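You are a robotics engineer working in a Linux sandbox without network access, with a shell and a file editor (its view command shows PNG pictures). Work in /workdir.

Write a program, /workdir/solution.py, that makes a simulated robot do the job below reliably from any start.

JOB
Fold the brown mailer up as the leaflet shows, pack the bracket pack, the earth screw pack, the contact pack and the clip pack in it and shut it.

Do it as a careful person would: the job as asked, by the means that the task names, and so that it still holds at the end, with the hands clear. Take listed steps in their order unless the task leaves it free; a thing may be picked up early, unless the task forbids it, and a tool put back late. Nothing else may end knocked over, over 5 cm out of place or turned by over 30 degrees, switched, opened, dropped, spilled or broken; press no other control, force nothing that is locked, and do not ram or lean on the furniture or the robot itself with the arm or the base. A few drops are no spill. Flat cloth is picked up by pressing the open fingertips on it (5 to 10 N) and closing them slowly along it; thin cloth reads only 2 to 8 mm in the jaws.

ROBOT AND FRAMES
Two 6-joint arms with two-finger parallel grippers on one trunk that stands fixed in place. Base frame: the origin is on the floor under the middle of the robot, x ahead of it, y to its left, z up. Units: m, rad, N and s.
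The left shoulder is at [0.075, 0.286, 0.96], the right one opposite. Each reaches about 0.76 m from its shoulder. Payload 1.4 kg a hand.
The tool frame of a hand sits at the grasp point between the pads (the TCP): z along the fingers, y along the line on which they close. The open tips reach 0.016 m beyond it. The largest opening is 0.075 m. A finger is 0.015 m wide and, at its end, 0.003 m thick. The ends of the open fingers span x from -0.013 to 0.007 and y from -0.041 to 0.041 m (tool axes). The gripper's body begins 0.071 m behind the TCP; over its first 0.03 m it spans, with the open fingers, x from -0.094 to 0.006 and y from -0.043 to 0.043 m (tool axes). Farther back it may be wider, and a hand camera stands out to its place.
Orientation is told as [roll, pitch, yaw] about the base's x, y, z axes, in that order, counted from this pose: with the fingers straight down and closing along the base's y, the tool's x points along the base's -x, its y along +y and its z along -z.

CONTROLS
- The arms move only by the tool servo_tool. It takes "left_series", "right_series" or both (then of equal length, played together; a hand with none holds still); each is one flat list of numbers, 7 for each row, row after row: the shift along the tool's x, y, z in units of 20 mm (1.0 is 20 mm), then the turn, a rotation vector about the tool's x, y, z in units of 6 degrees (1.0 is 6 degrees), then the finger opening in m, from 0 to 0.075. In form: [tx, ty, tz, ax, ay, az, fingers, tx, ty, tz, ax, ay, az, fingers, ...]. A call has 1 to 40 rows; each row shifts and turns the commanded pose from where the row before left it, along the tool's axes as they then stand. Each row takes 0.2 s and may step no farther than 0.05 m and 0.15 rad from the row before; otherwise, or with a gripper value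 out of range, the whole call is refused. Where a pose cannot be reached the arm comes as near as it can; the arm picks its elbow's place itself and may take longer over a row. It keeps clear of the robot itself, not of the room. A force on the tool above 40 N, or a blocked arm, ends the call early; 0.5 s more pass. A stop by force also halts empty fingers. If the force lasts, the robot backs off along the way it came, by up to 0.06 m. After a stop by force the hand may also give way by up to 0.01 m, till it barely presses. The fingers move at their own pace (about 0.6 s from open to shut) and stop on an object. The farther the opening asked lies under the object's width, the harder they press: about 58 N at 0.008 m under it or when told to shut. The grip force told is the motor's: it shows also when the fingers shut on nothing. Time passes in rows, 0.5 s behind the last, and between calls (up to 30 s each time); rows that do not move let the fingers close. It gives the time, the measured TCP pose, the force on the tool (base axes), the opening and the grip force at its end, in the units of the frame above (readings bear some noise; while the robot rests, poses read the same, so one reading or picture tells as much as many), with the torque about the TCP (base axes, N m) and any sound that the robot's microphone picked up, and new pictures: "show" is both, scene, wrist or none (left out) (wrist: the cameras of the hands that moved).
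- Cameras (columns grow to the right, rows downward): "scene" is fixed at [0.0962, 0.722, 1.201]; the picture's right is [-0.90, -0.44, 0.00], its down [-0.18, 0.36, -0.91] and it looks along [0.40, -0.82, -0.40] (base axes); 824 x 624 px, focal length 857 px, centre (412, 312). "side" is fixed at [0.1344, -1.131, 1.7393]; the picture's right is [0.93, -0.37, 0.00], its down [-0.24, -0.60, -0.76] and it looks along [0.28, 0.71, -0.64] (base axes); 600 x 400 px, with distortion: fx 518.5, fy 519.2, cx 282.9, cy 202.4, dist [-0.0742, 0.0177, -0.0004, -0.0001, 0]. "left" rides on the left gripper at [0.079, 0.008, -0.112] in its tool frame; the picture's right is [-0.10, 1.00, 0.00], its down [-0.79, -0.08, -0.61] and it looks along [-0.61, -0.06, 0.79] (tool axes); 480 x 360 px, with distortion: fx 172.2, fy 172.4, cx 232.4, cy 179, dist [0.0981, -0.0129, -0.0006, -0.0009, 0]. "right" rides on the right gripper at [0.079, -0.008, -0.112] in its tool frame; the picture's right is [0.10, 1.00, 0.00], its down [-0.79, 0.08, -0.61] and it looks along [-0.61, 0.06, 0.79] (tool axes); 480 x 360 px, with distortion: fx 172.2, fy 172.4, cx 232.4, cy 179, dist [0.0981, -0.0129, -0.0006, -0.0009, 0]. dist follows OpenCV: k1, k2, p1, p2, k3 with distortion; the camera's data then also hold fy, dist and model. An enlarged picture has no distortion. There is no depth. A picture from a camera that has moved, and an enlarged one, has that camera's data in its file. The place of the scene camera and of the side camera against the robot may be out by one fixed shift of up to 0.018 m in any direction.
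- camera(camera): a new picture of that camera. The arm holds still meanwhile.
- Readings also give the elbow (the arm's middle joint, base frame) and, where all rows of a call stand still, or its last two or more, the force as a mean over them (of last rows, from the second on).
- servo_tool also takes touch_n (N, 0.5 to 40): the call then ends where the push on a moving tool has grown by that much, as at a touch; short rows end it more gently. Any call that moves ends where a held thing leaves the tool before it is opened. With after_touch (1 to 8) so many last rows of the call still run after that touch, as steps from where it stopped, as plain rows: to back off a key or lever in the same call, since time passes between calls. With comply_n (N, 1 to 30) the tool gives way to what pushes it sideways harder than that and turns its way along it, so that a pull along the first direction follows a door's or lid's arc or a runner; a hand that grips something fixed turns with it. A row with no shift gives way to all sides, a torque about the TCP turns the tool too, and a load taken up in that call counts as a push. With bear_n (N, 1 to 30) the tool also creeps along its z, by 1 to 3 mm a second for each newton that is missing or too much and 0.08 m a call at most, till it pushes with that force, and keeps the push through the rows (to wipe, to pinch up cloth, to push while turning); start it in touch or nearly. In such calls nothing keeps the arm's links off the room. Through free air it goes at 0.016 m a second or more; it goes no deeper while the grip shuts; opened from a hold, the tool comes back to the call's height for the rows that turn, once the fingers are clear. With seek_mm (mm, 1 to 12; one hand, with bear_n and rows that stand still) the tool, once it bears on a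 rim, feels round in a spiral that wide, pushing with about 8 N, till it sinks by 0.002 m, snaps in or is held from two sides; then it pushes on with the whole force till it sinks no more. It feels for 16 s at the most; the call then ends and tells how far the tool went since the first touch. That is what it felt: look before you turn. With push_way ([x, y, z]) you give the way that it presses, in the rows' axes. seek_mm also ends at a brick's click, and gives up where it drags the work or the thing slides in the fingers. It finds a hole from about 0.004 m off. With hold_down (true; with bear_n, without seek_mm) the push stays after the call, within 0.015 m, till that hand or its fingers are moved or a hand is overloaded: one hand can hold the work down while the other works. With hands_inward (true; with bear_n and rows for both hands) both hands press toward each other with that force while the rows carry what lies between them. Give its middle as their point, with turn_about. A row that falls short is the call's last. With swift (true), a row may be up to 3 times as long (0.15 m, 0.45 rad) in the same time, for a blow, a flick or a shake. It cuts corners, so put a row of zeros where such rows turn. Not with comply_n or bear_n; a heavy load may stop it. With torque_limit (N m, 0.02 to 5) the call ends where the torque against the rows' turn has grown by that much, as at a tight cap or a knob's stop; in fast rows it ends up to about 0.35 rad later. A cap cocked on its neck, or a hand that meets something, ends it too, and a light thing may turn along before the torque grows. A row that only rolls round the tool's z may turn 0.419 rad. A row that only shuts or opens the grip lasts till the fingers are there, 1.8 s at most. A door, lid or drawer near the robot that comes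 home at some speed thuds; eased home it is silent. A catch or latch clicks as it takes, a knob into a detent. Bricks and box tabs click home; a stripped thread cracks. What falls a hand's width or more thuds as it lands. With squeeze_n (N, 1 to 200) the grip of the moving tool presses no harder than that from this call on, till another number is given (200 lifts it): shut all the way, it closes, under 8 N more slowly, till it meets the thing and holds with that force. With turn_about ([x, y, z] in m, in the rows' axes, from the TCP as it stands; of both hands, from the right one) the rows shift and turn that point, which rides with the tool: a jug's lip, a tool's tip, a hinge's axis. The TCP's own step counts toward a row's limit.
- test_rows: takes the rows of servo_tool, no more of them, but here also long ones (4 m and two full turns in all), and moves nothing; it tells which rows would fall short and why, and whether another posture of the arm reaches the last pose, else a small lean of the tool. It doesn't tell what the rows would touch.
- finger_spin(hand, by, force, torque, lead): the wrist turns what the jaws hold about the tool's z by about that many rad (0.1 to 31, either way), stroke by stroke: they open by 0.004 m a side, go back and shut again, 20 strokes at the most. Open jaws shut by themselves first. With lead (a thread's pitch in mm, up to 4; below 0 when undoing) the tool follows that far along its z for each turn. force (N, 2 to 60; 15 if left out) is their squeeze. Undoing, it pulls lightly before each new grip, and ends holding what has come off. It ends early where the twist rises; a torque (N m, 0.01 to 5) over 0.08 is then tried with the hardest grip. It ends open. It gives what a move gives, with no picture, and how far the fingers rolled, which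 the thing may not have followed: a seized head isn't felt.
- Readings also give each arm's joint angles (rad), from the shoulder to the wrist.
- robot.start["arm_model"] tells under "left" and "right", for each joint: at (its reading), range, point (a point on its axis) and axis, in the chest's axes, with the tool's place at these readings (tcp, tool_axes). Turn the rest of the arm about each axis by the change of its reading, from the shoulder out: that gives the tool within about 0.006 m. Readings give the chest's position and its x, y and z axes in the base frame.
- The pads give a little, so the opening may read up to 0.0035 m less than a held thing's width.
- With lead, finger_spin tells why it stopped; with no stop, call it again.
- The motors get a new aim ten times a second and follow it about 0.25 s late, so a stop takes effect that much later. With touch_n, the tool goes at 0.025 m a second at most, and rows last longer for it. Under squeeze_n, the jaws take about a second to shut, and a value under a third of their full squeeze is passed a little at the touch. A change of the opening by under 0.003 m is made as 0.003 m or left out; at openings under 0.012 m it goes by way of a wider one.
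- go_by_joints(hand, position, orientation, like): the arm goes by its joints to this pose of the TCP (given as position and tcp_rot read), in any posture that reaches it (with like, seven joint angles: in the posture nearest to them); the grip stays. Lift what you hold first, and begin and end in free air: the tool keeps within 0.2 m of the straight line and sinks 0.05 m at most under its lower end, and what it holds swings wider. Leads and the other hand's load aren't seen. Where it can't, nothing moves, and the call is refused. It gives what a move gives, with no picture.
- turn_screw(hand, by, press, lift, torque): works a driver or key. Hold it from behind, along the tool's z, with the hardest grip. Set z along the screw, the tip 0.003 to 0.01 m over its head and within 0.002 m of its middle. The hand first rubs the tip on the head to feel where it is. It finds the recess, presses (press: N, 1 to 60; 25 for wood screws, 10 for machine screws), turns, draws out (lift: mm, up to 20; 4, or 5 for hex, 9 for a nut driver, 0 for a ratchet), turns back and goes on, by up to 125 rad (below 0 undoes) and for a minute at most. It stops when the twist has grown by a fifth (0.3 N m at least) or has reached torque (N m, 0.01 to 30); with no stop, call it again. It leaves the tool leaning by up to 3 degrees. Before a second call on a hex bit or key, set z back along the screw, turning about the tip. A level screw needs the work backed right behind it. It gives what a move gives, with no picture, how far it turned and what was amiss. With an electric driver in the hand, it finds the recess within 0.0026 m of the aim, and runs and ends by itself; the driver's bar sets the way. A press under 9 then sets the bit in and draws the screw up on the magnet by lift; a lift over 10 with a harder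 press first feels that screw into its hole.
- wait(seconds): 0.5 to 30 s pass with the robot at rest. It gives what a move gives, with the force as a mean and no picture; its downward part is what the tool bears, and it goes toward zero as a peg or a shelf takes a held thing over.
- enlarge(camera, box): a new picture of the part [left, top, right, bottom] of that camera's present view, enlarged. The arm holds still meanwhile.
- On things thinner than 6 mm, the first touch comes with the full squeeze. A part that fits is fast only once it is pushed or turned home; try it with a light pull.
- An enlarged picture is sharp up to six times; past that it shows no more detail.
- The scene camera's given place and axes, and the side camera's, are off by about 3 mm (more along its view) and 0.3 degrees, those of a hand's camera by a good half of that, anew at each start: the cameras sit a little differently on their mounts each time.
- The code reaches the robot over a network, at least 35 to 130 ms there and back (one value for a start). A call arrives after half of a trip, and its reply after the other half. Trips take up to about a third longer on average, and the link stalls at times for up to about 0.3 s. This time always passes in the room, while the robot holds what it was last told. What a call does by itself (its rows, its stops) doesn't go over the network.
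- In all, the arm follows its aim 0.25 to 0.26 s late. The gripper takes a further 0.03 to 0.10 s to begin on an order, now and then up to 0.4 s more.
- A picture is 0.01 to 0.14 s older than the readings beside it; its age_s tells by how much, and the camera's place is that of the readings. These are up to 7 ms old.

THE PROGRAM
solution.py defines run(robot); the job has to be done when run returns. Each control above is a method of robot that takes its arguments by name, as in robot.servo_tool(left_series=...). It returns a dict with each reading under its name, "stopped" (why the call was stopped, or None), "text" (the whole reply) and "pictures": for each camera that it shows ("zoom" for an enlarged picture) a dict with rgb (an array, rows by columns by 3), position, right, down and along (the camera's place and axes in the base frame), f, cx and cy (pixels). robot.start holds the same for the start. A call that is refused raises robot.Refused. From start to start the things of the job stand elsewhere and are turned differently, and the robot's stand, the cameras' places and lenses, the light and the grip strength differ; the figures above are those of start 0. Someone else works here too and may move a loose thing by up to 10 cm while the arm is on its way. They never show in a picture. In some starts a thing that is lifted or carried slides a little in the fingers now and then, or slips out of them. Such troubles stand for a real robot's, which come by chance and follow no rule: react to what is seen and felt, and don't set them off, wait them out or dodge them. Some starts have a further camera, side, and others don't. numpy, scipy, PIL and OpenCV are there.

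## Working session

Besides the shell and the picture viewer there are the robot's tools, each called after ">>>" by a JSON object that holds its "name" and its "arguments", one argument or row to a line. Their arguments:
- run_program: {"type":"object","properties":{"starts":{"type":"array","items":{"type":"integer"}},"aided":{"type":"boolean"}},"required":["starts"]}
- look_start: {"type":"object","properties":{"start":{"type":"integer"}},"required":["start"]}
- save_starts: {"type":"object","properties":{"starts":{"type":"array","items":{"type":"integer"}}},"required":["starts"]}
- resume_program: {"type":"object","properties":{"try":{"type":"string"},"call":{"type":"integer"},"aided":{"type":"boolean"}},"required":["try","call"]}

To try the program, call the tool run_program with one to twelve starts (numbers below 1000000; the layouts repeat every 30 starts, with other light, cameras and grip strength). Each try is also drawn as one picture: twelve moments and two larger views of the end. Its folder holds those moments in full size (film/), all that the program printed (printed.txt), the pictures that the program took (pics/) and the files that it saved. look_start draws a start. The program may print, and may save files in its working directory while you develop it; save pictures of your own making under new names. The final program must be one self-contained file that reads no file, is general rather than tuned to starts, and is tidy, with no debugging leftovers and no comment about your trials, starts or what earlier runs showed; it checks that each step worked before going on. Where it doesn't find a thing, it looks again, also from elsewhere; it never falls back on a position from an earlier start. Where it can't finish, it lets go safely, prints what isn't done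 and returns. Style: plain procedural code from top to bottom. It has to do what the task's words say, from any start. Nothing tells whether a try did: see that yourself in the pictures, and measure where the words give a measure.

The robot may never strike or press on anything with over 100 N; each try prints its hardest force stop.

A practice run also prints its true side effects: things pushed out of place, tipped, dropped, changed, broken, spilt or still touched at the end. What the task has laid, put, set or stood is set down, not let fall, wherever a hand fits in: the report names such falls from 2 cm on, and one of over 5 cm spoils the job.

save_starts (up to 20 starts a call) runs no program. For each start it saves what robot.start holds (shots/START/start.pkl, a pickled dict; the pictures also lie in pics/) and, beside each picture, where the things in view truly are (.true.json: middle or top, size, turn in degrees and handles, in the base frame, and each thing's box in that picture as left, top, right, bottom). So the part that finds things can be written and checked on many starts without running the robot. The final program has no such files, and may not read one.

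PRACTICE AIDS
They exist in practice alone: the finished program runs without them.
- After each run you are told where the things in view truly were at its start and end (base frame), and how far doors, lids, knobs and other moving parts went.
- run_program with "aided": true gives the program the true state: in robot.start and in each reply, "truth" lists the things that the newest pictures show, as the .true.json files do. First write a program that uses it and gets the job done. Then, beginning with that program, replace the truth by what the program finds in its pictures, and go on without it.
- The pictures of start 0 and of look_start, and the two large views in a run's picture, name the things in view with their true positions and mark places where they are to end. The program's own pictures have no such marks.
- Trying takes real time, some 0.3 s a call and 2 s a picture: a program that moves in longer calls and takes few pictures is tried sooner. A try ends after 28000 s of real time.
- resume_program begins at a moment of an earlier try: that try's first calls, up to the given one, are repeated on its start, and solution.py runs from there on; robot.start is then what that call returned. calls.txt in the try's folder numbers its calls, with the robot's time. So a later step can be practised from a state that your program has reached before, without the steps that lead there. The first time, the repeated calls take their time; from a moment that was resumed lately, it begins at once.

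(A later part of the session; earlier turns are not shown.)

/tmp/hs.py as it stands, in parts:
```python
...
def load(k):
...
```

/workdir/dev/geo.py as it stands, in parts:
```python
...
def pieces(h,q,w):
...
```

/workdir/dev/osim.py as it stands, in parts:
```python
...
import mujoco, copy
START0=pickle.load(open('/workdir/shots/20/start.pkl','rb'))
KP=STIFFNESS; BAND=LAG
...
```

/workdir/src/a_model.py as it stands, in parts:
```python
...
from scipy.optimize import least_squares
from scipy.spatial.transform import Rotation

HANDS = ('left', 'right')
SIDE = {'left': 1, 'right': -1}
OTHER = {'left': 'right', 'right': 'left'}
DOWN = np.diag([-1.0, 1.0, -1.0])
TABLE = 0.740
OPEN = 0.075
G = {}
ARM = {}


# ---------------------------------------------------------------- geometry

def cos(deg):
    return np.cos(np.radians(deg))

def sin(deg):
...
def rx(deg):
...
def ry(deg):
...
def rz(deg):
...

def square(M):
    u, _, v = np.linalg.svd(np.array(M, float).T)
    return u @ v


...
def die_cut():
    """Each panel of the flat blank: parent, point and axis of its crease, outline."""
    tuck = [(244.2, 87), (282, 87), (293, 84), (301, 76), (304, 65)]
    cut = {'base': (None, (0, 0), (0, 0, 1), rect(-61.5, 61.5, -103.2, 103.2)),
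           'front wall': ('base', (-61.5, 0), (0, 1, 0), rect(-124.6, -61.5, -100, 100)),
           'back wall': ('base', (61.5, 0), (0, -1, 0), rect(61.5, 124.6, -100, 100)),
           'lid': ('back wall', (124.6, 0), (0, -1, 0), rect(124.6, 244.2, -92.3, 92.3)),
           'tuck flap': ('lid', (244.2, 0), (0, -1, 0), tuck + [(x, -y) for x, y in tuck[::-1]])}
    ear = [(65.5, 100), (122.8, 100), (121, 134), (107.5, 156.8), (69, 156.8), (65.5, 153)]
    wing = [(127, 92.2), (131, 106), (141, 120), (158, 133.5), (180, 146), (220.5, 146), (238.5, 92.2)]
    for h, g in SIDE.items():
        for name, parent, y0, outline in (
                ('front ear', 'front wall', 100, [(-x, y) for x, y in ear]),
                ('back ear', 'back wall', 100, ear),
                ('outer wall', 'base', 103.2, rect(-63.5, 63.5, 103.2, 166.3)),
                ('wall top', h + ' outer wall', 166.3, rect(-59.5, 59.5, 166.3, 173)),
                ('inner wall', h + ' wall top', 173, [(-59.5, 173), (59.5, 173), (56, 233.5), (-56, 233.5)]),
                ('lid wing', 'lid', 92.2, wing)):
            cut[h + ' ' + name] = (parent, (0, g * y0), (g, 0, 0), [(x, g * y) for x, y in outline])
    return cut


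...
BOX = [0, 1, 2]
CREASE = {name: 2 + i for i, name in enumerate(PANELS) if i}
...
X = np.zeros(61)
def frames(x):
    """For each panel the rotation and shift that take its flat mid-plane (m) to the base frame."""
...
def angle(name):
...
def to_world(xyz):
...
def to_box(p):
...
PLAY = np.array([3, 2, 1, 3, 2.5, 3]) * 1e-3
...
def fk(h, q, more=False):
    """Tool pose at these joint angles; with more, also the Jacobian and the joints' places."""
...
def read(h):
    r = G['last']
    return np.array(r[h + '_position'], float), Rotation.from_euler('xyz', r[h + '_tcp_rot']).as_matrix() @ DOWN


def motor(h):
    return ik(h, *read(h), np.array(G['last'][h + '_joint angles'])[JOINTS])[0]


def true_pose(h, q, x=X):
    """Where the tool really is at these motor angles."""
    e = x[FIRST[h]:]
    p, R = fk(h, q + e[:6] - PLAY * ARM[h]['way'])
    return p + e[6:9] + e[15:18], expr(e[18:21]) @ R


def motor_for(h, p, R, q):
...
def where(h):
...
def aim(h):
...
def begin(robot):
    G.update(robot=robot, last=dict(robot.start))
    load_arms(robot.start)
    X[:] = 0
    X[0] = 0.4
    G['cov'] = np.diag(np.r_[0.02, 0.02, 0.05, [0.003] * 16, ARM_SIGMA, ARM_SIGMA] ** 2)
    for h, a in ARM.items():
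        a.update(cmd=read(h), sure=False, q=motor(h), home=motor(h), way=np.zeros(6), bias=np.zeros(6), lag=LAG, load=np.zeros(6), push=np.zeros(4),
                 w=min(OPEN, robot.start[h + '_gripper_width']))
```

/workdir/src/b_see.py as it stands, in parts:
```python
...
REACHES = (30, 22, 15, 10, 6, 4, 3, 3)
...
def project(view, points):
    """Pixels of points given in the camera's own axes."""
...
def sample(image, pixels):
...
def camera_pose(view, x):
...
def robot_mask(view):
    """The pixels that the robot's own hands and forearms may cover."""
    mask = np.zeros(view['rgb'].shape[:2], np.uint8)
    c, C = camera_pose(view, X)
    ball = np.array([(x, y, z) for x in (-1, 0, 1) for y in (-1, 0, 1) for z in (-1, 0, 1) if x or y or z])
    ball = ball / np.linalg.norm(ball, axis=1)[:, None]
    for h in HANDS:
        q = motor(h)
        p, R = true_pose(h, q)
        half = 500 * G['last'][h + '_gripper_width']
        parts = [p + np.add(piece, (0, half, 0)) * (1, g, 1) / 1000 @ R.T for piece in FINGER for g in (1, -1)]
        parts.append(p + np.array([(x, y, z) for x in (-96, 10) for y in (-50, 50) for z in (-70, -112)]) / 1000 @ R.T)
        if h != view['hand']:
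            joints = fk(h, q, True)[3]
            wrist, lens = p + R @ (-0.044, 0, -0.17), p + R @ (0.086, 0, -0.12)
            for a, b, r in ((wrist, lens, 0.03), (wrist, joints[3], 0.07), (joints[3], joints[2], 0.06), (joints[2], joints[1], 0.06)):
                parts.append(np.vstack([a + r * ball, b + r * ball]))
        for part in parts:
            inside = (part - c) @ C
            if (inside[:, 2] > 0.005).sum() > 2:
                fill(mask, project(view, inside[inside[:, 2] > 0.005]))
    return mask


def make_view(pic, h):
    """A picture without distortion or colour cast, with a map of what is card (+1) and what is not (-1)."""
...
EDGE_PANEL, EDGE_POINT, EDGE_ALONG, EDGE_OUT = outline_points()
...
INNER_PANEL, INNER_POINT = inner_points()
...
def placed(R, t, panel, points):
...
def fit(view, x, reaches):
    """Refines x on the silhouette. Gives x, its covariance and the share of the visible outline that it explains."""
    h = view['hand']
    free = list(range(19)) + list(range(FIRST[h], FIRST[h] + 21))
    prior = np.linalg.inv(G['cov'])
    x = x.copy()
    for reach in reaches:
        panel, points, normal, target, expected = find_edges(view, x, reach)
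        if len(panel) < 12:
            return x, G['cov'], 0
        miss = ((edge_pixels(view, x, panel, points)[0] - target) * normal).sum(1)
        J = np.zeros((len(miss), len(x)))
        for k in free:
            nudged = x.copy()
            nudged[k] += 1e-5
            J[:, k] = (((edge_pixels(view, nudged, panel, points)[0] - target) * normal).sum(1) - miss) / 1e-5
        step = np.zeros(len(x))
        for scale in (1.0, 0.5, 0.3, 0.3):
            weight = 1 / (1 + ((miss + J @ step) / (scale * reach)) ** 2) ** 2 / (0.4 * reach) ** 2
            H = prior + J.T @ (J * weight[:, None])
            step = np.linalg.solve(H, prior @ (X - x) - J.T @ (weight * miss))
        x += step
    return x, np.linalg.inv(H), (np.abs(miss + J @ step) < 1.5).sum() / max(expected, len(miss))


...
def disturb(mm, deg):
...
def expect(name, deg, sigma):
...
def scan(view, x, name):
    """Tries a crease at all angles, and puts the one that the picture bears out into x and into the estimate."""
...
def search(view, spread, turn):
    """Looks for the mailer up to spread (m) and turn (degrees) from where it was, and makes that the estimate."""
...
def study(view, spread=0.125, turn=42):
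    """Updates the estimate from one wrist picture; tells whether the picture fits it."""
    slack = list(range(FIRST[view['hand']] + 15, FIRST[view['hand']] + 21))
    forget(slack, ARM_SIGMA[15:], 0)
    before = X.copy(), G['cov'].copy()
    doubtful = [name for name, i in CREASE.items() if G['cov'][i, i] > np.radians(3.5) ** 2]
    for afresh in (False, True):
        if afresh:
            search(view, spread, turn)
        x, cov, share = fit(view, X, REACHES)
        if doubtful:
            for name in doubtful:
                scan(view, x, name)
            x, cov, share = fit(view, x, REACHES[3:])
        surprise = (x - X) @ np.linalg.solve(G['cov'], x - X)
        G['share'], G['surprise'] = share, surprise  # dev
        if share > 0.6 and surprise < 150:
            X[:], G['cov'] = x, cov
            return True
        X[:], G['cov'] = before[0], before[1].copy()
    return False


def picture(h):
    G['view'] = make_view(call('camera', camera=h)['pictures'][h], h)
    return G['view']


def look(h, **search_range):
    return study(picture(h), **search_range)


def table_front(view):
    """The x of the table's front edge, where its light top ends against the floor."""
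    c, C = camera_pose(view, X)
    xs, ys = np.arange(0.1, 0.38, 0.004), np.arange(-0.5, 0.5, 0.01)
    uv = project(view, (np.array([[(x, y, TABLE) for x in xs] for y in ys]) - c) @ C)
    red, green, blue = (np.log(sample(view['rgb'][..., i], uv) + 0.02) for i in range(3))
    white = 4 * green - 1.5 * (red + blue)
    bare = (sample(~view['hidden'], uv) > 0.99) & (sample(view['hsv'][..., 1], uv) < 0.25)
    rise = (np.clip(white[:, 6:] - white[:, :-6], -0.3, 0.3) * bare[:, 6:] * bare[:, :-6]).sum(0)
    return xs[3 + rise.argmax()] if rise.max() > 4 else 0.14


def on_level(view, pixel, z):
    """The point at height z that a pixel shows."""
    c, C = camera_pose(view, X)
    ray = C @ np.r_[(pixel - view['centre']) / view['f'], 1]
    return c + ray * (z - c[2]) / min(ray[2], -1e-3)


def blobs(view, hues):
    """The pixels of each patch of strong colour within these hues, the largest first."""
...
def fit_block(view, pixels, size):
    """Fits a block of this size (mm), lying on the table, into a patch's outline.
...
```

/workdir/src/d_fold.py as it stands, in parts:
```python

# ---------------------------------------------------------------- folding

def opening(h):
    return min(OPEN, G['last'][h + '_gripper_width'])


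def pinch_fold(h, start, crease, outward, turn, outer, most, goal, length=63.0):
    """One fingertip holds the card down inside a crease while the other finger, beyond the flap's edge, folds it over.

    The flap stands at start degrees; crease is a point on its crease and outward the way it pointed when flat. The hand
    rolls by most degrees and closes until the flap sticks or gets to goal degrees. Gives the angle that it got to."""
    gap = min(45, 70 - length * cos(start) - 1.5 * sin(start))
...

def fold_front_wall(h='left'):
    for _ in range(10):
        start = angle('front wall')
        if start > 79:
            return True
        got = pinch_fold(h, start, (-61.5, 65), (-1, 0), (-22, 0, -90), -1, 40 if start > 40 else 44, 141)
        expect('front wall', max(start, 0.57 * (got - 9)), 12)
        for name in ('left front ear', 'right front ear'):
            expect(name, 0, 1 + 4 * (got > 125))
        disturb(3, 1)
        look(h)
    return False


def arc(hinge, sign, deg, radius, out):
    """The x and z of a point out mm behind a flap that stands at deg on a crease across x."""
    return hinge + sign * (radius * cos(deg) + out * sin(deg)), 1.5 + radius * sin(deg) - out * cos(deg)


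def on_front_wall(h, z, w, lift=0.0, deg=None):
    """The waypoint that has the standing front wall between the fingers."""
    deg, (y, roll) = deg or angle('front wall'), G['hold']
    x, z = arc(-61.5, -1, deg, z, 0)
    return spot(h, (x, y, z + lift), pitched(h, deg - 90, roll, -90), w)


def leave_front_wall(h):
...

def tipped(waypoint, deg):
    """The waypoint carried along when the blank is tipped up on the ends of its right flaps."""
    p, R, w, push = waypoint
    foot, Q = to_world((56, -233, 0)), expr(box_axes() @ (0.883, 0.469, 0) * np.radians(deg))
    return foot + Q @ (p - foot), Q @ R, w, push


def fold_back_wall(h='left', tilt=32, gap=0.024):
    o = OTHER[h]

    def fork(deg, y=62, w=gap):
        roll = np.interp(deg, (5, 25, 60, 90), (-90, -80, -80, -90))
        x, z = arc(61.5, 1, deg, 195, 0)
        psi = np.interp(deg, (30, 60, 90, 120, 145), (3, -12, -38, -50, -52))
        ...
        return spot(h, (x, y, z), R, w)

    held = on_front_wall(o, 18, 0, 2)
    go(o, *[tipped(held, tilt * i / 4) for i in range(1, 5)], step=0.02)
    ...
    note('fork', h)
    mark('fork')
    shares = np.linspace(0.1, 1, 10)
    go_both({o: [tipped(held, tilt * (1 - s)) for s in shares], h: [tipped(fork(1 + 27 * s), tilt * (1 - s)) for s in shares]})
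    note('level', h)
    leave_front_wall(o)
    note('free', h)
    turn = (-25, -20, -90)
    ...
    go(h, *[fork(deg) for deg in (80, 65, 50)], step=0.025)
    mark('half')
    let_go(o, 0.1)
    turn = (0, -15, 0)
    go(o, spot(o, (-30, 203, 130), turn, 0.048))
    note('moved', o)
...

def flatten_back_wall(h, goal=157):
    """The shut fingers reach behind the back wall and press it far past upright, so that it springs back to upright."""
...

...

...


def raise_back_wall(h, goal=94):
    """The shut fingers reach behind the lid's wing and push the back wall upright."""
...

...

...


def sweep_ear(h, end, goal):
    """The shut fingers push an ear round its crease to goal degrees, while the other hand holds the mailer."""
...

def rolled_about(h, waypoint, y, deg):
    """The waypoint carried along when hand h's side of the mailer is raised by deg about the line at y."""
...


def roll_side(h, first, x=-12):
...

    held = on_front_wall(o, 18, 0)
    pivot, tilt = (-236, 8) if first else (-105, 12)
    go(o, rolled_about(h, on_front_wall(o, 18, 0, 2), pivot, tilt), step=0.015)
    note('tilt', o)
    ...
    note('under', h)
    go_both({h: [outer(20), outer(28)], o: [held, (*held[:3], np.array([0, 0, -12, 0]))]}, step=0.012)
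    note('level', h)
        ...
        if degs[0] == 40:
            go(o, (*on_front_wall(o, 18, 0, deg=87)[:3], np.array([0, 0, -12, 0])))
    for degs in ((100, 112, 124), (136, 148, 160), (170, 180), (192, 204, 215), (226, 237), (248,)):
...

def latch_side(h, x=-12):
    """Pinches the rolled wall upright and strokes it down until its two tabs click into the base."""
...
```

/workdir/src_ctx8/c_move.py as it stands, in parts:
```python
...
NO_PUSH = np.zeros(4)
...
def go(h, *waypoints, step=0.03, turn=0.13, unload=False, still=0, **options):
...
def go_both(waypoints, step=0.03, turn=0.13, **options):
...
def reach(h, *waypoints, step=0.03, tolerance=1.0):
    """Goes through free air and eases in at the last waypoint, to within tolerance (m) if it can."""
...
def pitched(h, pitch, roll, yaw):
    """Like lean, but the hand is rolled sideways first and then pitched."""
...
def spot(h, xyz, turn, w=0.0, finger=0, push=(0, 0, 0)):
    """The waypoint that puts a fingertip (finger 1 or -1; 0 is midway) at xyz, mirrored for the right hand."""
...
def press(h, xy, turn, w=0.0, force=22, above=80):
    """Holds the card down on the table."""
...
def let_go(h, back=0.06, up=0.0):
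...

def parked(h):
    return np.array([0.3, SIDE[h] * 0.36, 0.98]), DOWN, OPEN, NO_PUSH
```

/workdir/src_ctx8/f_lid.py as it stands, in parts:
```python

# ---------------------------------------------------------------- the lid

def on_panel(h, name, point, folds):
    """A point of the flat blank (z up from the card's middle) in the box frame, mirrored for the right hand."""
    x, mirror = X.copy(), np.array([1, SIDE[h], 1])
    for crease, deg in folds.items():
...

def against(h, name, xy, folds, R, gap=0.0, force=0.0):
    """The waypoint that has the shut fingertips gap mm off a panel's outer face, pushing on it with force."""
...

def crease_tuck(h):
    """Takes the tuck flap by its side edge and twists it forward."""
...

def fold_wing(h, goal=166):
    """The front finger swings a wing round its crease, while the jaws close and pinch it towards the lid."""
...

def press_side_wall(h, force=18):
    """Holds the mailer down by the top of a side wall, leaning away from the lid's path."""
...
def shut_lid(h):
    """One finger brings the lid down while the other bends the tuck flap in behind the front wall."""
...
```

```bash
cd /workdir; python - <<'E'
s=open('src/b_see.py').read()
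a=s.index("def table_front"); b=s.index("def on_level")
s=s[:a]+'''def table_front(view):
    """The x of the table's front edge, where its neutral top ends against the reddish floor."""
    c, C = camera_pose(view, X)
    xs, ys = np.arange(0.14, 0.38, 0.004), np.arange(-0.5, 0.5, 0.005)
    uv = project(view, (np.array([[(x, y, TABLE) for y in ys] for x in xs]) - c) @ C)
    red, green, blue = (np.log(sample(view['rgb'][..., i], uv) + 0.02) for i in range(3))
    bare = (sample(~view['hidden'], uv) > 0.99) & (sample(view['hsv'][..., 1], uv) < 0.25)
    floor = np.clip((red + blue) / 2 - green - 0.02, -0.02, 0.02) * bare
    return xs[np.cumsum(floor.sum(1)).argmax()]


'''+s[b:]
s=s.replace('''    for afresh in (False, True):
        if afresh:
            search(view, spread, turn)
        x, cov, share = fit(view, X, REACHES)
        if doubtful:
            for name in doubtful:
                scan(view, x, name)
            x, cov, share = fit(view, x, REACHES[3:])
''','''    for afresh in (False, True)[:1 + (spread > 0)]:
        if afresh:
            search(view, spread, turn)
        x, cov, share = fit(view, X, REACHES)
        if doubtful:
            for name in doubtful:
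                scan(view, x, name)
            x, cov, share = fit(view, x, REACHES[3:])
''').replace("/ max(expected, len(miss))","/ max(expected, len(miss), 60)")
s=s.replace('''def picture(h):
    G['view'] = make_view(call('camera', camera=h)['pictures'][h], h)
    return G['view']


def look(h, **search_range):
    return study(picture(h), **search_range)
''','''def look(h, **search_range):
    G['view'] = make_view(call('camera', camera=h)['pictures'][h], h)
    return study(G['view'], **search_range)
''')
open('src/b_see.py','w').write(s)

s=open('src/a_model.py').read()
s=s.replace("from scipy.spatial.transform","from scipy.spatial.distance import cdist\nfrom scipy.spatial.transform")
s=s.replace("np.r_[0.02, 0.02, 0.05, [0.003]","np.r_[0.1, 0.1, 1.0, [0.003]").replace("TABLE = 0.740\n","TABLE = 0.740\nTABLE_DEPTH = 0.55\n")
s=s.replace('''ARM = {}

''','''ARM = {}


class Stuck(Exception):
    """A step could not be done."""

''')
s=s.replace('''def square(M):''','''def wrapped(deg, period=360):
    return (deg + period / 2) % period - period / 2


def square(M):''')
s=s.replace('''def true_pose(''','''def opening(h):
    return min(OPEN, G['last'][h + '_gripper_width'])


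def true_pose(''')
open('src/a_model.py','w').write(s)

s=open('src/c_move.py').read()
s=s[:s.index("def parked")]+'''def fixed(h, xyz, turn=(0, 0, 0)):
    """A waypoint told in the base frame for the left hand, with open fingers."""
    g = SIDE[h]
    return np.multiply(xyz, (1, g, 1)), rx(g * turn[0]) @ ry(turn[1]) @ rz(g * turn[2]) @ DOWN, OPEN, NO_PUSH


def parked(h):
    return fixed(h, (0.3, 0.36, 0.98))


def swing(h, waypoint):
    """Waypoints along the straight line to this one, on which the hand turns the way that its joints allow."""
    p, q = aim(h)[0], ARM[h]['q']
    goal = motor_for(h, *waypoint[:2], ARM[h]['home'])[0]
    return [(p + s * (waypoint[0] - p), true_pose(h, q + s * (goal - q))[1], *waypoint[2:]) for s in (0.25, 0.5, 0.75)] + [waypoint]


def park(h):
    go(h, *swing(h, parked(h)))


def peek(h, xyz=(-50, 170, 130), turn=(-15, -10, -30)):
    """Looks at the mailer, which may have shifted, from this place; failing that, from farther off."""
    disturb(6, 3)
    for place, way in ((xyz, turn), ((-70, 190, 200), (-20, -25, -25)), ((-110, 200, 280), (0, -15, -20))):
        reach(h, *swing(h, spot(h, place, way, OPEN)))
        if look(h):
            return
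    raise Stuck('the mailer is not seen in the shape expected')


# Balls (x, y, z and radius in mm, tool axes) that cover the hand with its camera, and each of its fingers.
HAND_BALLS = [(86, 0, -123, 24), (-44, 0, -120, 32), (-44, 0, -180, 40)] + [(x, y, -80, 24) for x in (-15, -73) for y in (-26, 26)]
FINGER_BALLS = [(-2, 2, 10, 5), (-10, 4, -8, 11), (-28, 10, -42, 22)]


def room(waypoint, points):
    """How far (m) the hand stays from these points, the robot's body, the table, the wall and the leaflet's corner."""
    p, R, w, _ = waypoint
    balls = np.array(HAND_BALLS + [(x, g * (y + 500 * w), z, r) for x, y, z, r in FINGER_BALLS for g in (1, -1)]) / 1000
    centres = p + balls[:, :3] @ R.T
    x, y, z = centres.T
    wall = G['front'] + TABLE_DEPTH
    gaps = [cdist(centres, points).min(1), np.hypot(np.maximum(x - 0.175, 0), np.maximum(np.abs(z - 0.85) - 0.045, 0)),
            np.where(balls[:, 3] > 0.02, z - TABLE, 1), wall - x, np.maximum(wall - 0.18 + 0.25 * (z - TABLE) - x, y + 0.12)]
    return (np.min(gaps, 0) - balls[:, 3]).min()


def ease(h, waypoints, points):
    """1 where the hand gets through these waypoints with room and joint travel to spare; 0 or less where it doesn't."""
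    low, high = ARM[h]['range'].T
    q, least = ARM[h]['home'], min(1, min(room(waypoint, points) for waypoint in waypoints) / 0.012)
    for p, R, _, _ in waypoints:
        if least > -1:
            q, short = motor_for(h, p, R, q)
            least = min(least, ((np.minimum(q - low, high - q) - (0, 0, 0.3, 0, 0, 0)).min() - 0.06) / 0.25 - 100 * short)
    return least
'''
open('src/c_move.py','w').write(s)
E
git init -q . 2>/dev/null; mv src/d_fold.py src/e_fold.py; rm src/e_pack.py
cat > src/d_pack.py <<'E'


# ---------------------------------------------------------------- the packs
# For each pack: the hand that takes it, its hues (degrees), its size (mm) and its slot in the mailer (x, y, yaw).
# A grip is (turn, pitch, roll): the way that the hand faces against the pack's length, and how it leans.

PACKS = {'bracket pack': dict(hand='left', hues=(205, 235), size=(110, 40, 24), slot=(30, 0, -90)),
         'earth screw pack': dict(hand='left', hues=(120, 160), size=(55, 40, 18), slot=(-19, 49, 0)),
         'contact pack': dict(hand='right', hues=(14, 27), size=(58, 36, 20), slot=(-19, -1, 0)),
         'clip pack': dict(hand='right', hues=(-12, 11), size=(52, 38, 18), slot=(-19, -50, 0))}
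PLACE = {}
WORK_WIDTH = 0.3
VIEWS = (((0.28, 0.2, 1.04), (0, 0, 0)), ((0.33, 0.37, 0.97), (0, -10, -5)), ((0.38, 0.08, 0.88), (0, -10, -30)),
         ((0.39, 0.17, 0.85), (-25, 0, 0)), ((0.36, 0.05, 0.84), (-10, 15, -80)), ((0.44, 0.08, 0.85), (0, -35, -10)))


def rim(name, place):
    """Points round the top of a pack that lies at this place."""
    ring = [(u, v, 1) for u in np.linspace(-0.5, 0.5, 11) for v in np.linspace(-0.5, 0.5, 5) if 0.5 in (abs(u), abs(v))]
    return np.multiply(ring, PACKS[name]['size']) / 1000 @ rz(place[2]).T + (*place[:2], TABLE)


def obstacles(but=None, mailer=True):
    R, t = map(np.array, zip(*frames(X).values()))
    clouds = [rim(name, place) for name, place in PLACE.items() if name != but]
    return np.vstack(clouds + [placed(R, t, EDGE_PANEL, EDGE_POINT), placed(R, t, INNER_PANEL, INNER_POINT)] * mailer)


def spot_pack(name):
    """Notes where the latest picture shows a pack on the table, and gives how much of its outline is seen."""
    for pixels in blobs(G['view'], PACKS[name]['hues']):
        place, misfit, clear = fit_block(G['view'], pixels, PACKS[name]['size'])
        if misfit < 1.5 + 0.04 * np.ptp(pixels, axis=0).max() and 0.1 < place[0] < 0.8 and abs(place[1]) < 0.72:
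            yaw = PLACE.get(name, place)[2]
            PLACE[name] = np.array([*place[:2], yaw + wrapped(place[2] - yaw, 180)])
            return clear + 0.01
    return 0


def is_packed(name):
    """Whether the latest picture shows this pack inside the mailer's walls."""
    for pixels in blobs(G['view'], PACKS[name]['hues']):
        x, y, _ = to_box(on_level(G['view'], pixels.mean(0), TABLE + 0.018))
        if abs(x) < 56 and abs(y) < 94:
            return True
    return False


def find_pack(name):
    h = PACKS[name]['hand']
    for hand, view in ((h, VIEWS[1]), (h, VIEWS[0]), (h, ((0.3, 0.42, 1.0), (0, 5, 25))), (OTHER[h], VIEWS[0])):
        if hand != h:
            park(h)
        reach(hand, *swing(hand, fixed(hand, *view)))
        look(hand, spread=0)
        if hand != h:
            park(hand)
        if spot_pack(name):
            return
    raise Stuck(f'the {name} is not seen')


def survey():
    """Finds the blank, the packs and the table's edge. The blank, seen from many sides, tells the arms' errors."""
    go_both({h: [(aim(h)[0] + (0, 0, 0.03), *fixed(h, (0, 0, 0))[1:]), parked(h)] for h in HANDS})
    fronts, best = [], {}
    for h in HANDS:
        for view in VIEWS:
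            reach(h, fixed(h, *view))
            if not look(h, **({} if fronts else dict(spread=0.25, turn=177))):
                continue
            if view == VIEWS[0] or not fronts:
                fronts.append(table_front(G['view']))
            for name in PACKS:
                if spot_pack(name):
                    quality = spot_pack(name) / np.linalg.norm(where(h)[0] - (*PLACE[name][:2], TABLE - 0.1))
                    best[name] = max(best.get(name, (0,)), (quality, *PLACE[name]))
        park(h)
    if not fronts:
        raise Stuck('the mailer is not seen')
    G['front'] = max(fronts)
    PLACE.update({name: np.array(found[1:]) for name, found in best.items()})
    for name in PACKS.keys() - best.keys():
        find_pack(name)
        park(PACKS[name]['hand'])


def jaw_span(name, grip):
    return PACKS[name]['size'][0 if grip[0] % 180 else 1] / 1000


def at_pack(name, place, grip, gap=None, lift=0.0, back=0.0):
    """The waypoint that has a pack at this place between the fingertips, gap (m) wider than it or else shut on it."""
    turn, pitch, roll = grip
    R = rz(place[2] + turn) @ rx(roll) @ ry(pitch) @ DOWN
    low = (PACKS[name]['size'][2] - 11 + lift + 3 * abs(sin(pitch))) / 1000 + 0.25 * jaw_span(name, grip) * abs(sin(roll))
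    w = 0.0 if gap is None else min(OPEN, jaw_span(name, grip) + gap)
    return np.array([*place[:2], TABLE + low]) - R @ (-0.003, 0, 0.014 + back / 1000), R, w, NO_PUSH


def grip_ease(name, place, grip, points):
    return ease(PACKS[name]['hand'], [at_pack(name, place, grip, 0.02, *way) for way in ((20, 70), (0, 35), (0, 0), (35, 0))], points)


def easiest_grip(name, grips):
    points = obstacles(but=name)
    scores = [grip_ease(name, PLACE[name], grip, points) for grip in grips]
    costs = [0.008 * abs(roll) + 0.003 * abs(pitch + 12) + 0.15 * bool(turn % 180) for turn, pitch, roll in grips]
    return grips[np.argmax(np.subtract(scores, costs) + 9 * np.greater(scores, 0))] if max(scores) > 0 else None


def holds_pack(name, grip):
    return abs(opening(PACKS[name]['hand']) - jaw_span(name, grip)) < 0.007


def back_off(h):
    p, R = where(h)
    go(h, (p, R, min(OPEN, max(opening(h), 0.04) + 0.012), NO_PUSH), still=2)
    go(h, (p - 0.05 * R[:, 2] + (0, 0, 0.06), R, ARM[h]['w'], NO_PUSH))


def take_pack(name, grips):
    """Takes a pack, after a close look has shown it where it was expected. Gives the grip, or None if none fits."""
    h = PACKS[name]['hand']
    for _ in range(7):
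        grip, was = easiest_grip(name, grips), PLACE[name]
        if grip is None:
            return None
        reach(h, *swing(h, at_pack(name, was, grip, 0.02, 60, 70)), at_pack(name, was, grip, 0.02, 20, 70))
        look(h, spread=0)
        clear = spot_pack(name)
        place = PLACE[name]
        note(f'{name} {grip} {clear:.2f} {place - was}', h)
        if not clear:
            find_pack(name)
        elif clear > 0.7 and np.linalg.norm((place - was) / (0.015, 0.015, 15)) < 1:
            reach(h, at_pack(name, place, grip, 0.02, 0, 40))
            reach(h, at_pack(name, place, grip, 0.02), step=0.012, tolerance=0.002)
            go(h, at_pack(name, place, grip), still=6, squeeze_n=14)
            if holds_pack(name, grip):
                go(h, at_pack(name, place, grip, None, 15), at_pack(name, place, grip, None, 32), step=0.012)
            note('lifted', h)
            if holds_pack(name, grip):
                return grip
            back_off(h)
    raise Stuck(f'the {name} could not be taken')


def carry_pack(name, grip, waypoints):
    """Carries the pack on; tells whether it is still held, and else lifts the empty hand clear."""
    h = PACKS[name]['hand']
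    for _ in range(2):
        if reach(h, *waypoints, step=0.025) or not holds_pack(name, grip):
            break
        waypoints = waypoints[-1:]
    if not holds_pack(name, grip):
        back_off(h)
        return False
    return True


def release_pack(name, place, grip, lift=0.0):
    h = PACKS[name]['hand']
    reach(h, at_pack(name, place, grip, None, lift + 28 * (not grip[2]), 28 * bool(grip[2])), step=0.015, tolerance=0.002)
    go(h, at_pack(name, place, grip, None, lift + 4), at_pack(name, place, grip, None, lift - 2), step=0.006)
    note('down', h)
    go(h, at_pack(name, place, grip, 0.005, lift - 1), still=3)
    go(h, at_pack(name, place, grip, 0.005, lift, 25), at_pack(name, place, grip, 0.005, lift + 40, 70), step=0.015)


def packing_grips(name):
    return [(turn, pitch, 0) for turn in (0, 180) for pitch in ((0, -12) if PACKS[name]['size'][0] > 100 else (-22,))]


def in_the_way(name):
    return (SIDE[PACKS[name]['hand']] * rim(name, PLACE[name])[:, 1]).min() < WORK_WIDTH


def free_place(name, grip):
    """A place beside the work where the pack can be set down from this grip and taken again for packing."""
    g, points = SIDE[PACKS[name]['hand']], obstacles(but=name)
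    places = [(x, g * y, yaw) for x in np.arange(0.33, 0.5, 0.03) for y in (0.34, 0.38, 0.42, 0.46) for yaw in range(0, 360, 45)]
    places.sort(key=lambda p: np.linalg.norm(np.subtract(p[:2], PLACE[name][:2])) + 0.3 * abs(sin(p[2])))
    for place in places:
        edge = rim(name, place)
        if (edge[:, 0].min() > G['front'] + 0.025 and np.abs(edge[:, 1]).min() > WORK_WIDTH + 0.012
                and cdist(edge[:, :2], points[:, :2]).min() > 0.04 and grip_ease(name, place, grip, points) > 0.5
                and max(grip_ease(name, place, again, points) for again in packing_grips(name)) > 0.7):
            return np.array(place)
    return None


def set_aside(name):
    """Moves a pack to a free place beside the work; tells whether it did."""
    h, short = PACKS[name]['hand'], PACKS[name]['size'][0] < 65
    grips = [(turn, pitch, roll) for turn in range(0, 360, 90 if short else 180) for pitch in (15, 0, -22, -40) for roll in (0, -28, 28)]
    for _ in range(4):
        grip = easiest_grip(name, grips)
        if grip is None or free_place(name, grip) is None:
            return False
        grip = take_pack(name, grips)
        if grip is None:
            return False
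        place = free_place(name, grip)
        moved = place is not None
        place = place if moved else PLACE[name]
        if carry_pack(name, grip, swing(h, at_pack(name, place, grip, None, 32))):
            release_pack(name, place, grip)
            PLACE[name] = place
            if moved:
                return True
        else:
            find_pack(name)
    return False


def clear_work_area():
    for h in HANDS:
        names = [name for name, pack in PACKS.items() if pack['hand'] == h]
        for name in sorted(names, key=lambda name: -abs(PLACE[name][1])) * 2:
            if in_the_way(name):
                set_aside(name)
        park(h)


def look_inside(h):
    peek(h, (-40, 70, 180), (0, -8, -40))


def pack_in(name):
    h, (x, y, yaw) = PACKS[name]['hand'], PACKS[name]['slot']
    g, long = SIDE[h], PACKS[name]['size'][0] > 100

    def at(x, y):
        return *to_world((x, y, 0))[:2], np.degrees(X[2]) + yaw

    look_inside(h)
    for _ in range(5):
        if is_packed(name):
            del PLACE[name]
            return
        reach(h, spot(h, (-70, 240, 170), (0, -10, -30), OPEN))
        grip = take_pack(name, packing_grips(name))
        if grip is None:
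            set_aside(name)
            continue
        grip = (0, grip[1], 25 * long)
        beside = swing(h, at_pack(name, at(-15, g * 250), grip, None, 36))
        if carry_pack(name, grip, beside + [at_pack(name, at(-15, g * 195), grip, None, 78)]):
            if carry_pack(name, grip, [at_pack(name, at(min(x, -5), y), grip, None, 78)]):
                release_pack(name, at(x, y), grip, 3 + 4 * long)
        look_inside(h)
        if not is_packed(name):
            find_pack(name)
    raise Stuck(f'the {name} is not in the mailer')


def pack_all():
    for h in HANDS:
        for name, pack in PACKS.items():
            if pack['hand'] == h:
                pack_in(name)
        park(h)
E
python - <<'E'
s=open('/workdir/src/e_fold.py').read()
s=s.replace('''def opening(h):
    return min(OPEN, G['last'][h + '_gripper_width'])


''','''def drag_stroke(h, contact, yaw, goal, z, force=0):
    """Waypoints that keep the open fingertips on one spot of the blank while it goes to the goal."""
    start, path = X[BOX], []
    for share in np.linspace(0, 1, 5):
        X[BOX] = start + share * (goal - start)
        path.append(spot(h, (*contact, z), rz(yaw + np.degrees(X[2] - start[2])) @ DOWN, OPEN, 0, (0, 0, -force)))
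    X[BOX] = start
    return path


def drag_blank(x, y, yaw):
    """Slides the flat blank to this place, stroke by stroke, with two fingertips pressed on it."""
    for _ in range(10):
        turn = wrapped(yaw - np.degrees(X[2]))
        if np.hypot(x - X[0], y - X[1]) < 0.012 and abs(turn) < 4:
            return
        # A blank that has far to turn is turned about its middle, well clear of the wall and the leaflet.
        middle = to_world((70, 0, 0))[:2]
        target = (x, y) + rz(yaw)[:2, 0] * 0.07 if abs(turn) < 65 else np.array([min(x + 0.05, G['front'] + 0.2), 0.06])
        shift = target - middle
        share = min(1, 0.14 / np.linalg.norm(shift))
        yaw_next = np.degrees(X[2]) + np.clip(turn, -65, 65) * (share if abs(turn) < 65 else np.linalg.norm(shift) < 0.06)
        goal = np.r_[middle + share * shift - rz(yaw_next)[:2, 0] * 0.07, np.radians(yaw_next)]
        ways = [(h, contact, way) for h in HANDS for contact in ((0, 0), (0, 45), (90, 0), (-60, 0)) for way in range(-90, 91, 30)]
        points = obstacles(mailer=False)
        h, contact, way = max(ways, key=lambda w: ease(w[0], drag_stroke(*w, goal, 3)[::2], points) - 0.001 * abs(w[2]))
        park(OTHER[h])
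        reach(h, *swing(h, drag_stroke(h, contact, way, goal, 110)[0]))
        was = X[BOX]
        disturb(3, 1)
        if not look(h) or np.linalg.norm(X[:2] - was[:2]) > 0.02:
            continue
        reach(h, drag_stroke(h, contact, way, goal, 14)[0], tolerance=0.003)
        go(h, drag_stroke(h, contact, way, goal, 1)[0], step=0.004)
        pressed = drag_stroke(h, contact, way, goal, 3, 13)
        go(h, *pressed, pressed[-1], step=0.012, turn=0.07)
        note('dragged', h)
        X[BOX] = was + 0.85 * (goal - was)
        p, R = where(h)
        go(h, (p, R, OPEN, NO_PUSH), (p + (0, 0, 0.02), R, OPEN, NO_PUSH))
        reach(h, (p + (0, 0, 0.14), R, OPEN, NO_PUSH))
        disturb(20, 12)
        if not look(h):
            peek(h)
    raise Stuck('the blank could not be slid into place')


''')
a=s.index("def fold_front_wall"); b=s.index("def arc(")
s=s[:a]+'''def fold_front_wall(h='left'):
    for _ in range(10):
        start = angle('front wall')
        if start > 79:
            return
        got = pinch_fold(h, start, (-61.5, 65), (-1, 0), (-22, 0, -90), -1, 40 if start > 40 else 44, 141)
        expect('front wall', max(start, 0.57 * (got - 9)), 12)
        for name in ('left front ear', 'right front ear'):
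            expect(name, 0, 1 + 2 * (got > 125))
        peek(h, (-50, 110, 130), (-10, 0, -80))
        mark('front')
    raise Stuck('the front wall does not stay up')


'''+s[b:]
a=s.index("def on_front_wall"); b=s.index("def tipped(")
s=s[:a]+'''def on_front_wall(h, z=18, w=0.0, down=0, deg=None, y=45, roll=-25):
    """The waypoint that has the standing front wall between the fingers."""
    deg = deg or angle('front wall')
    x, z = arc(-61.5, -1, deg, z, 0)
    return spot(h, (x, y, z), pitched(h, deg - 90, roll, -90), w, 0, (0, 0, -down))


def on_wall_middle(h, z=18, w=0.0):
    return on_front_wall(h, z, w, y=0, roll=-5)


def on_side_wall(h, z=18, w=0.0, down=0):
    return spot(h, (-20, 100.2, z + 14), pitched(h, -33, 0, 0), w, 0, (0, 0, -down))


def take_wall(h, on_wall):
    """Takes a standing wall between the fingers, after a look from above it."""
    for _ in range(5):
        reach(h, *swing(h, on_wall(h, 140, 0.04)), on_wall(h, 115, 0.04))
        was = X[:2].copy()
        disturb(3, 1)
        if not look(h):
            peek(h)
        elif np.linalg.norm(X[:2] - was) < 0.02:
            reach(h, on_wall(h, 72, 0.04))
            reach(h, on_wall(h, 18, 0.04), step=0.015, tolerance=0.002)
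            go(h, on_wall(h), still=5, squeeze_n=50 if on_wall is on_side_wall else 35)
            note('grip', h)
            if 0.0005 < opening(h) < 0.014:
                return
            leave_wall(h, on_wall)
    raise Stuck('the mailer could not be taken by its wall')


def leave_wall(h, on_wall):
    go(h, on_wall(h))
    go(h, on_wall(h, 18, 0.03), still=2, squeeze_n=200)
    go(h, on_wall(h, 110, 0.03))


def raised(waypoint, mm=2):
    return waypoint[0] + (0, 0, mm / 1000), *waypoint[1:]


def carry(h, on_wall, x, y, yaw):
    """Slides the mailer, held by a wall, to this place."""
    start, goal = X[BOX], np.array([x, y, np.radians(yaw)])
    if np.linalg.norm((goal - start) / (0.008, 0.015, 0.05)) > 1:
        path = []
        for share in np.linspace(0, 1, 7):
            X[BOX] = start + share * (goal - start)
            path.append(raised(on_wall(h)))
        go(h, *path, on_wall(h), step=0.015)


'''+s[b:]
s=s.replace("def fold_back_wall(h='left', tilt=32, gap=0.024):\n    o = OTHER[h]\n",'''def fork_back_wall(h, tilt=32, gap=0.024):
    """The other hand tips the blank up, this one gets the tuck flap's edge between its fingers and swings the lid over."""
    o = OTHER[h]
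''').replace("held = on_front_wall(o, 18, 0, 2)","held = raised(on_wall_middle(o))").replace("    leave_front_wall(o)\n","    leave_wall(o, on_wall_middle)\n")
s=s.replace("    mark('fork')\n","").replace("    mark('half')\n","")
a=s.index("    turn = (0, -15, 0)\n    go(o, spot(o, (-30, 203, 130)"); b=s.index("def flatten_back_wall")
s=s[:a]+'''    press_strip(o)
    for degs in ((70, 90), (105, 120), (132, 142)):
        go(h, *[fork(deg) for deg in degs], step=0.025)
        note(degs[-1], h)
    go(h, *[fork(deg) for deg in range(130, 75, -12)], fork(75, 62, OPEN), step=0.025)
    note('back', h)
    let_go(h, 0.1)
    go(h, spot(h, (40, 230, 220), (-50, -10, -10), OPEN))


def press_strip(h):
    go(h, spot(h, (-30, 203, 130), (0, -15, 0), 0.048))
    press(h, (-30, 203), (0, -15, 0), 0.048, above=100)
    note('hold', h)


'''+s[b:]
s=s.replace('''def raise_back_wall(''','''def fold_back_wall(h='left'):
    o, goal = OTHER[h], 160
    for _ in range(2):
        park(h)
        take_wall(o, on_wall_middle)
        carry(o, on_wall_middle, *flat_place())
        peek(h, (60, 170, 150), (-15, -10, -40))
        fork_back_wall(h)
        expect('back wall', 73, 8)
        expect('lid', 6, 4)
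        peek(h, *BESIDE)
        if angle('back wall') > 45:
            break
        let_go(o, 0.1)
    mark('forked')
    for _ in range(3):
        if not 45 < angle('back wall') < 85:
            break
        flatten_back_wall(h, goal)
        expect('back wall', 88, 5)
        expect('lid', 5, 4)
        for side in HANDS:
            expect(side + ' back ear', -15, 3)
            expect(side + ' front ear', -4, 2)
        peek(h, *BESIDE)
        goal += 3
    let_go(o, 0.1)
    if angle('back wall') < 78:
        raise Stuck('the back wall does not stay up')


def raise_back_wall(''')
s=s.replace('''def rolled_about(''','''def fold_ears(h):
    """Folds in the two ears on this side and sets the back wall upright, while the other hand holds the front wall."""
    for end, goal in (('back', 155), ('front', 135)):
        name = f'{h} {end} ear'
        for more in (0, 6, 12):
            sweep_ear(h, end, goal + more)
            expect(name, 82, 10)
            expect('back wall', angle('back wall') - 12 * (end == 'back' and not more), 6)
            peek(h)
            if angle(name) > 68:
                break
        else:
            raise Stuck(f'the {name} does not stay in')
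    for goal in (94, 98, 103):
        if angle('back wall') > 85:
            break
        raise_back_wall(h, goal)
        expect('back wall', 88, 4)
        peek(h)


def rolled_about(''')
s=s.replace("held = on_front_wall(o, 18, 0)\n","held = on_front_wall(o)\n").replace("rolled_about(h, on_front_wall(o, 18, 0, 2), pivot, tilt)","rolled_about(h, raised(held), pivot, tilt)")
s=s.replace("(*held[:3], np.array([0, 0, -12, 0]))","on_front_wall(o, down=12)").replace("(*on_front_wall(o, 18, 0, deg=87)[:3], np.array([0, 0, -12, 0]))","on_front_wall(o, down=12, deg=87)")
s+='''

def fold_side(h, first):
    roll_side(h, first)
    latched = latch_side(h)
    go(OTHER[h], on_front_wall(OTHER[h]))
    if not latched:
        raise Stuck(f'the {h} side wall did not click home')
    for name, deg in (('outer wall', 90), ('wall top', 80), ('inner wall', 100), ('front ear', 90), ('back ear', 90)):
        expect(f'{h} {name}', deg, 1)
    expect('back wall', 89, 2)
    expect('front wall', 88, 2)
    peek(h)


def hold_for(h, on_wall):
    """The other hand holds the mailer at the work place, and this one looks at it."""
    park(h)
    take_wall(OTHER[h], on_wall)
    carry(OTHER[h], on_wall, *WORK_PLACE)
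    peek(h, *(BESIDE if on_wall is on_side_wall else ()))


def fold_ears_and_sides():
    hold_for('left', on_front_wall)
    fold_ears('left')
    leave_wall('right', on_front_wall)
    mark('ears_left')
    hold_for('right', on_front_wall)
    fold_ears('right')
    mark('ears')
    fold_side('right', first=True)
    leave_wall('left', on_front_wall)
    mark('side')
    hold_for('left', on_front_wall)
    fold_side('left', first=False)
    leave_wall('right', on_front_wall)
'''
s=s.replace('''# ---------------------------------------------------------------- folding
''','''# ---------------------------------------------------------------- folding

WORK_PLACE = (0.415, 0.0, 0.0)
BESIDE = (-70, 190, 170), (-20, -30, -20)


def flat_place():
    """Where the flat blank lies wholly on the table, with its lid turned away from the leaflet."""
    return np.clip(G['front'] + 0.19, 0.35, 0.40), -0.02, 22

''')
open('/workdir/src/e_fold.py','w').write(s)

s=open('/workdir/src/f_lid.py').read()
s=s[:s.index("def against")]+s[s.index("def crease_tuck"):]
s=s.replace('''def fold_wing(''','''def fold_tuck(h='left'):
    hold_for(h, on_side_wall)
    go(OTHER[h], on_side_wall(OTHER[h], down=12))
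    for _ in range(3):
        crease_tuck(h)
        expect('lid', -10, 6)
        expect('tuck flap', 50, 12)
        peek(h, *AT_LID)
        if angle('tuck flap') > 30:
            leave_wall(OTHER[h], on_side_wall)
            park(OTHER[h])
            return
    raise Stuck('the tuck flap does not stay bent')


def fold_wing(''')
s=s.replace('''def press_side_wall(''','''def fold_wings():
    for h in HANDS:
        name = h + ' lid wing'
        hold_for(h, on_side_wall)
        go(OTHER[h], on_side_wall(OTHER[h], down=12))
        for goal in (166, 170, 173, 175):
            fold_wing(h, goal)
            expect(name, 94, 8)
            expect('lid', angle('lid'), 4)
            peek(h, *AT_LID)
            if angle(name) > 86:
                break
        leave_wall(OTHER[h], on_side_wall)
        if angle(name) < 80:
            raise Stuck(f'the {name} does not stay in')


def press_side_wall(''')
s+='''

def shut_mailer(h='right'):
    o = OTHER[h]
    for _ in range(4):
        park(h)
        peek(o, *BESIDE)
        press_side_wall(o)
        peek(h, *BESIDE)
        shut_lid(h)
        let_go(o, 0.08)
        park(o)
        expect('lid', 88, 25)
        expect('tuck flap', 88, 15)
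        peek(h, *BESIDE)
        if angle('lid') > 84:
            park(h)
            return
    raise Stuck('the lid does not stay shut')
'''
s=s.replace('''# ---------------------------------------------------------------- the lid
''','''# ---------------------------------------------------------------- the lid

AT_LID = (-70, 120, 200), (-10, -42, -10)

''')
open('/workdir/src/f_lid.py','w').write(s)
E
cat > src/g_run.py <<'E'


# ---------------------------------------------------------------- the job

def prepare():
    clear_work_area()
    drag_blank(max(0.38, G['front'] + 0.16), 0.0, 12)
    clear_work_area()


def give_up():
    """Opens the hands where they are and lifts them clear."""
    for h in HANDS:
        ARM[h].update(q=motor(h), load=np.zeros(6))
        go(h, (*aim(h), min(OPEN, opening(h) + 0.02), NO_PUSH), still=3)
        let_go(h, 0.08, 0.04)
        park(h)


STEPS = [('finding the mailer and the packs', survey), ('making room', prepare), ('folding the front wall', fold_front_wall),
         ('folding the back wall', fold_back_wall), ('folding the ears and the side walls', fold_ears_and_sides),
         ('creasing the tuck flap', fold_tuck), ('packing', pack_all), ('folding the wings', fold_wings), ('shutting the lid', shut_mailer)]


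def run(robot):
    begin(robot)
    for i, (_, step) in enumerate(STEPS):
        try:
            step()
            mark(step.__name__)
        except (Stuck, robot.Refused) as trouble:
            give_up()
            print(f'Stopped: {trouble}. Not done:', ', '.join(what for what, _ in STEPS[i:]))
            return
    print('The mailer is folded, packed and shut.')
E
cat > /tmp/mock.py <<'E'
# kinematic mock: checks joint margins / reach / room along the planned waypoints
exec(open('/workdir/dev/lib.py').read())
class Rb: Refused=KeyError
rb=Rb(); rb.start=pickle.load(open('/workdir/shots/20/start.pkl','rb'))
ST={}; TAG=['']
def mock_send(commands,**k):
    for h in commands:
        a=ARM[h]; a['cmd']=commands[h][-1][:2]; p,R=fk(h,a['q'])
        G['last'].update({h+'_position':list(p),h+'_tcp_rot':list(Rotation.from_matrix(R@DOWN).as_euler('xyz')),h+'_joint angles':list(np.insert(a['q'],2,0)),h+'_gripper_width':max(a['w'],G.get('minw',.003))})
    G['rows']=G.get('rows',0)+max(map(len,commands.values()))+3
    return True
send=mock_send
def command(h):
    a=ARM[h]; q=a['q']; lo,hi=a['range'].T; m=np.minimum(q-lo,hi-q)-(0,0,.3,0,0,0); s=ST.setdefault((TAG[0],h[0]),{})
    P=np.vstack([p for k,p in pieces(h,q,a['w']) if k>1]); P=np.vstack([P]+[(p[:len(p)//2]+p[len(p)//2:])/2 for k,p in pieces(h,q,a['w']) if k in(2,3)]); x,y,z=P.T; wall=G['front']+.55
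    def low(k,v,e=''):
        if v<s.get(k,(9,))[0]: s[k]=(v,e)
    low('J',m.min(),m.argmin()+1); low('short',-G.get('short',0)); G['short']=0
    low('slab',np.hypot(np.maximum(x-.16,0),np.maximum(abs(z-.85)-.03,0)).min()); low('wall',(wall-x).min())
    low('leaf',np.max([wall-.18+.25*(z-TABLE)-x,y+.12,z-1.03],0).min()); o=abs(y)>.3
    if o.any(): low('side',z[o].min()-TABLE-.024)
    return (*fk(h,q),a['w'])
def call(n,**k): return G['last']
def note(*a): pass
def mark(*a): pass
def look(h,**k): return True
def settle_command(h): ARM[h]['sure']=True
def learn(h): pass
def reset(front,box,folds={}):
    G.clear(); ST.clear(); begin(rb); PLAY[:]=0; G['front']=front; X[:3]=box[0],box[1],np.radians(box[2]); TAG[0]='-'
    for n,a in folds.items(): X[CREASE[n]]=np.radians(a)
    go_both({h:[parked(h)] for h in HANDS}); ST.clear()
def report(pre=''):
    for (t,h),s in ST.items():
        bad=[('J%d %.2f'%(s['J'][1],s['J'][0]),s['J'][0]<.2),('short %.0f'%(-1e3*s['short'][0]),s['short'][0]<-.001)]+[('%s %.0f'%(k,1e3*s[k][0]),s[k][0]<.03) for k in ('slab','wall','leaf','side') if k in s]
        if any(b for _,b in bad): print(pre,t,h,', '.join(w for w,b in bad if b))
    ST.clear()
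def do(tag,f,*a,**k): TAG[0]=tag; return f(*a,**k)
E
cat > /tmp/m1.py <<'E'
exec(open('/tmp/mock.py').read())
for front,box in ((.15,(.35,-.02,22)),(.15,(.34,0,28)),(.15,(.36,0.0,30)),(.25,(.40,-.02,22)),(.31,(.42,-.02,22))):
    print('--',front,box); reset(front,box,{'front wall':82})
    do('take',take_wall,'right',on_wall_middle); do('peek',peek,'left',(60,170,150),(-15,-10,-40)); do('fork',fork_back_wall,'left'); X[CREASE['back wall']]=1.27
    do('peek2',peek,'left',*BESIDE); do('flatten',flatten_back_wall,'left',160); report()
for front,box in ((.15,(.36,0,12)),(.15,(.36,0,22)),(.25,(.391,.02,-3)),(.25,(.41,0,12)),(.25,(.41,0,22)),(.31,(.47,0,12)),(.31,(.47,0.03,22))):
    print('--',front,box); reset(front,box)
    for st in (0,20,60):
        G['minw']=0
        do('pinch%d'%st,lambda:(pinch_fold('left', st, (-61.5, 65), (-1, 0), (-22, 0, -90), -1, 40 if st > 40 else 44, 141)))
    do('peek',peek,'left', (-50, 110, 130), (-10, 0, -80))
    report()
E
time python /tmp/m1.py
```

```text
-- 0.15 (0.35, -0.02, 22)
 fork l slab 13
-- 0.15 (0.34, 0, 28)
 take r slab 26
 fork r slab 29
 fork l slab 10
 peek2 l J3 0.16, slab 28
 flatten l J3 0.20
-- 0.15 (0.36, 0.0, 30)
 fork r leaf 24
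 fork l slab 15
 peek2 l J3 0.17
-- 0.25 (0.4, -0.02, 22)
-- 0.31 (0.42, -0.02, 22)
 fork l J3 0.14
-- 0.15 (0.36, 0, 12)
 pinch0 l slab 15
 pinch20 l slab 28
-- 0.15 (0.36, 0, 22)
 pinch0 l slab 4
 pinch20 l slab 18
-- 0.25 (0.391, 0.02, -3)
 pinch20 l J4 0.07
 pinch60 l J4 0.07
-- 0.25 (0.41, 0, 12)
-- 0.25 (0.41, 0, 22)
-- 0.31 (0.47, 0, 12)
 pinch20 l J4 0.07, short 32
 pinch60 l J4 0.07, short 36
-- 0.31 (0.47, 0.03, 22)
real	0m3.721s
user	0m3.781s
sys	0m0.060s
```

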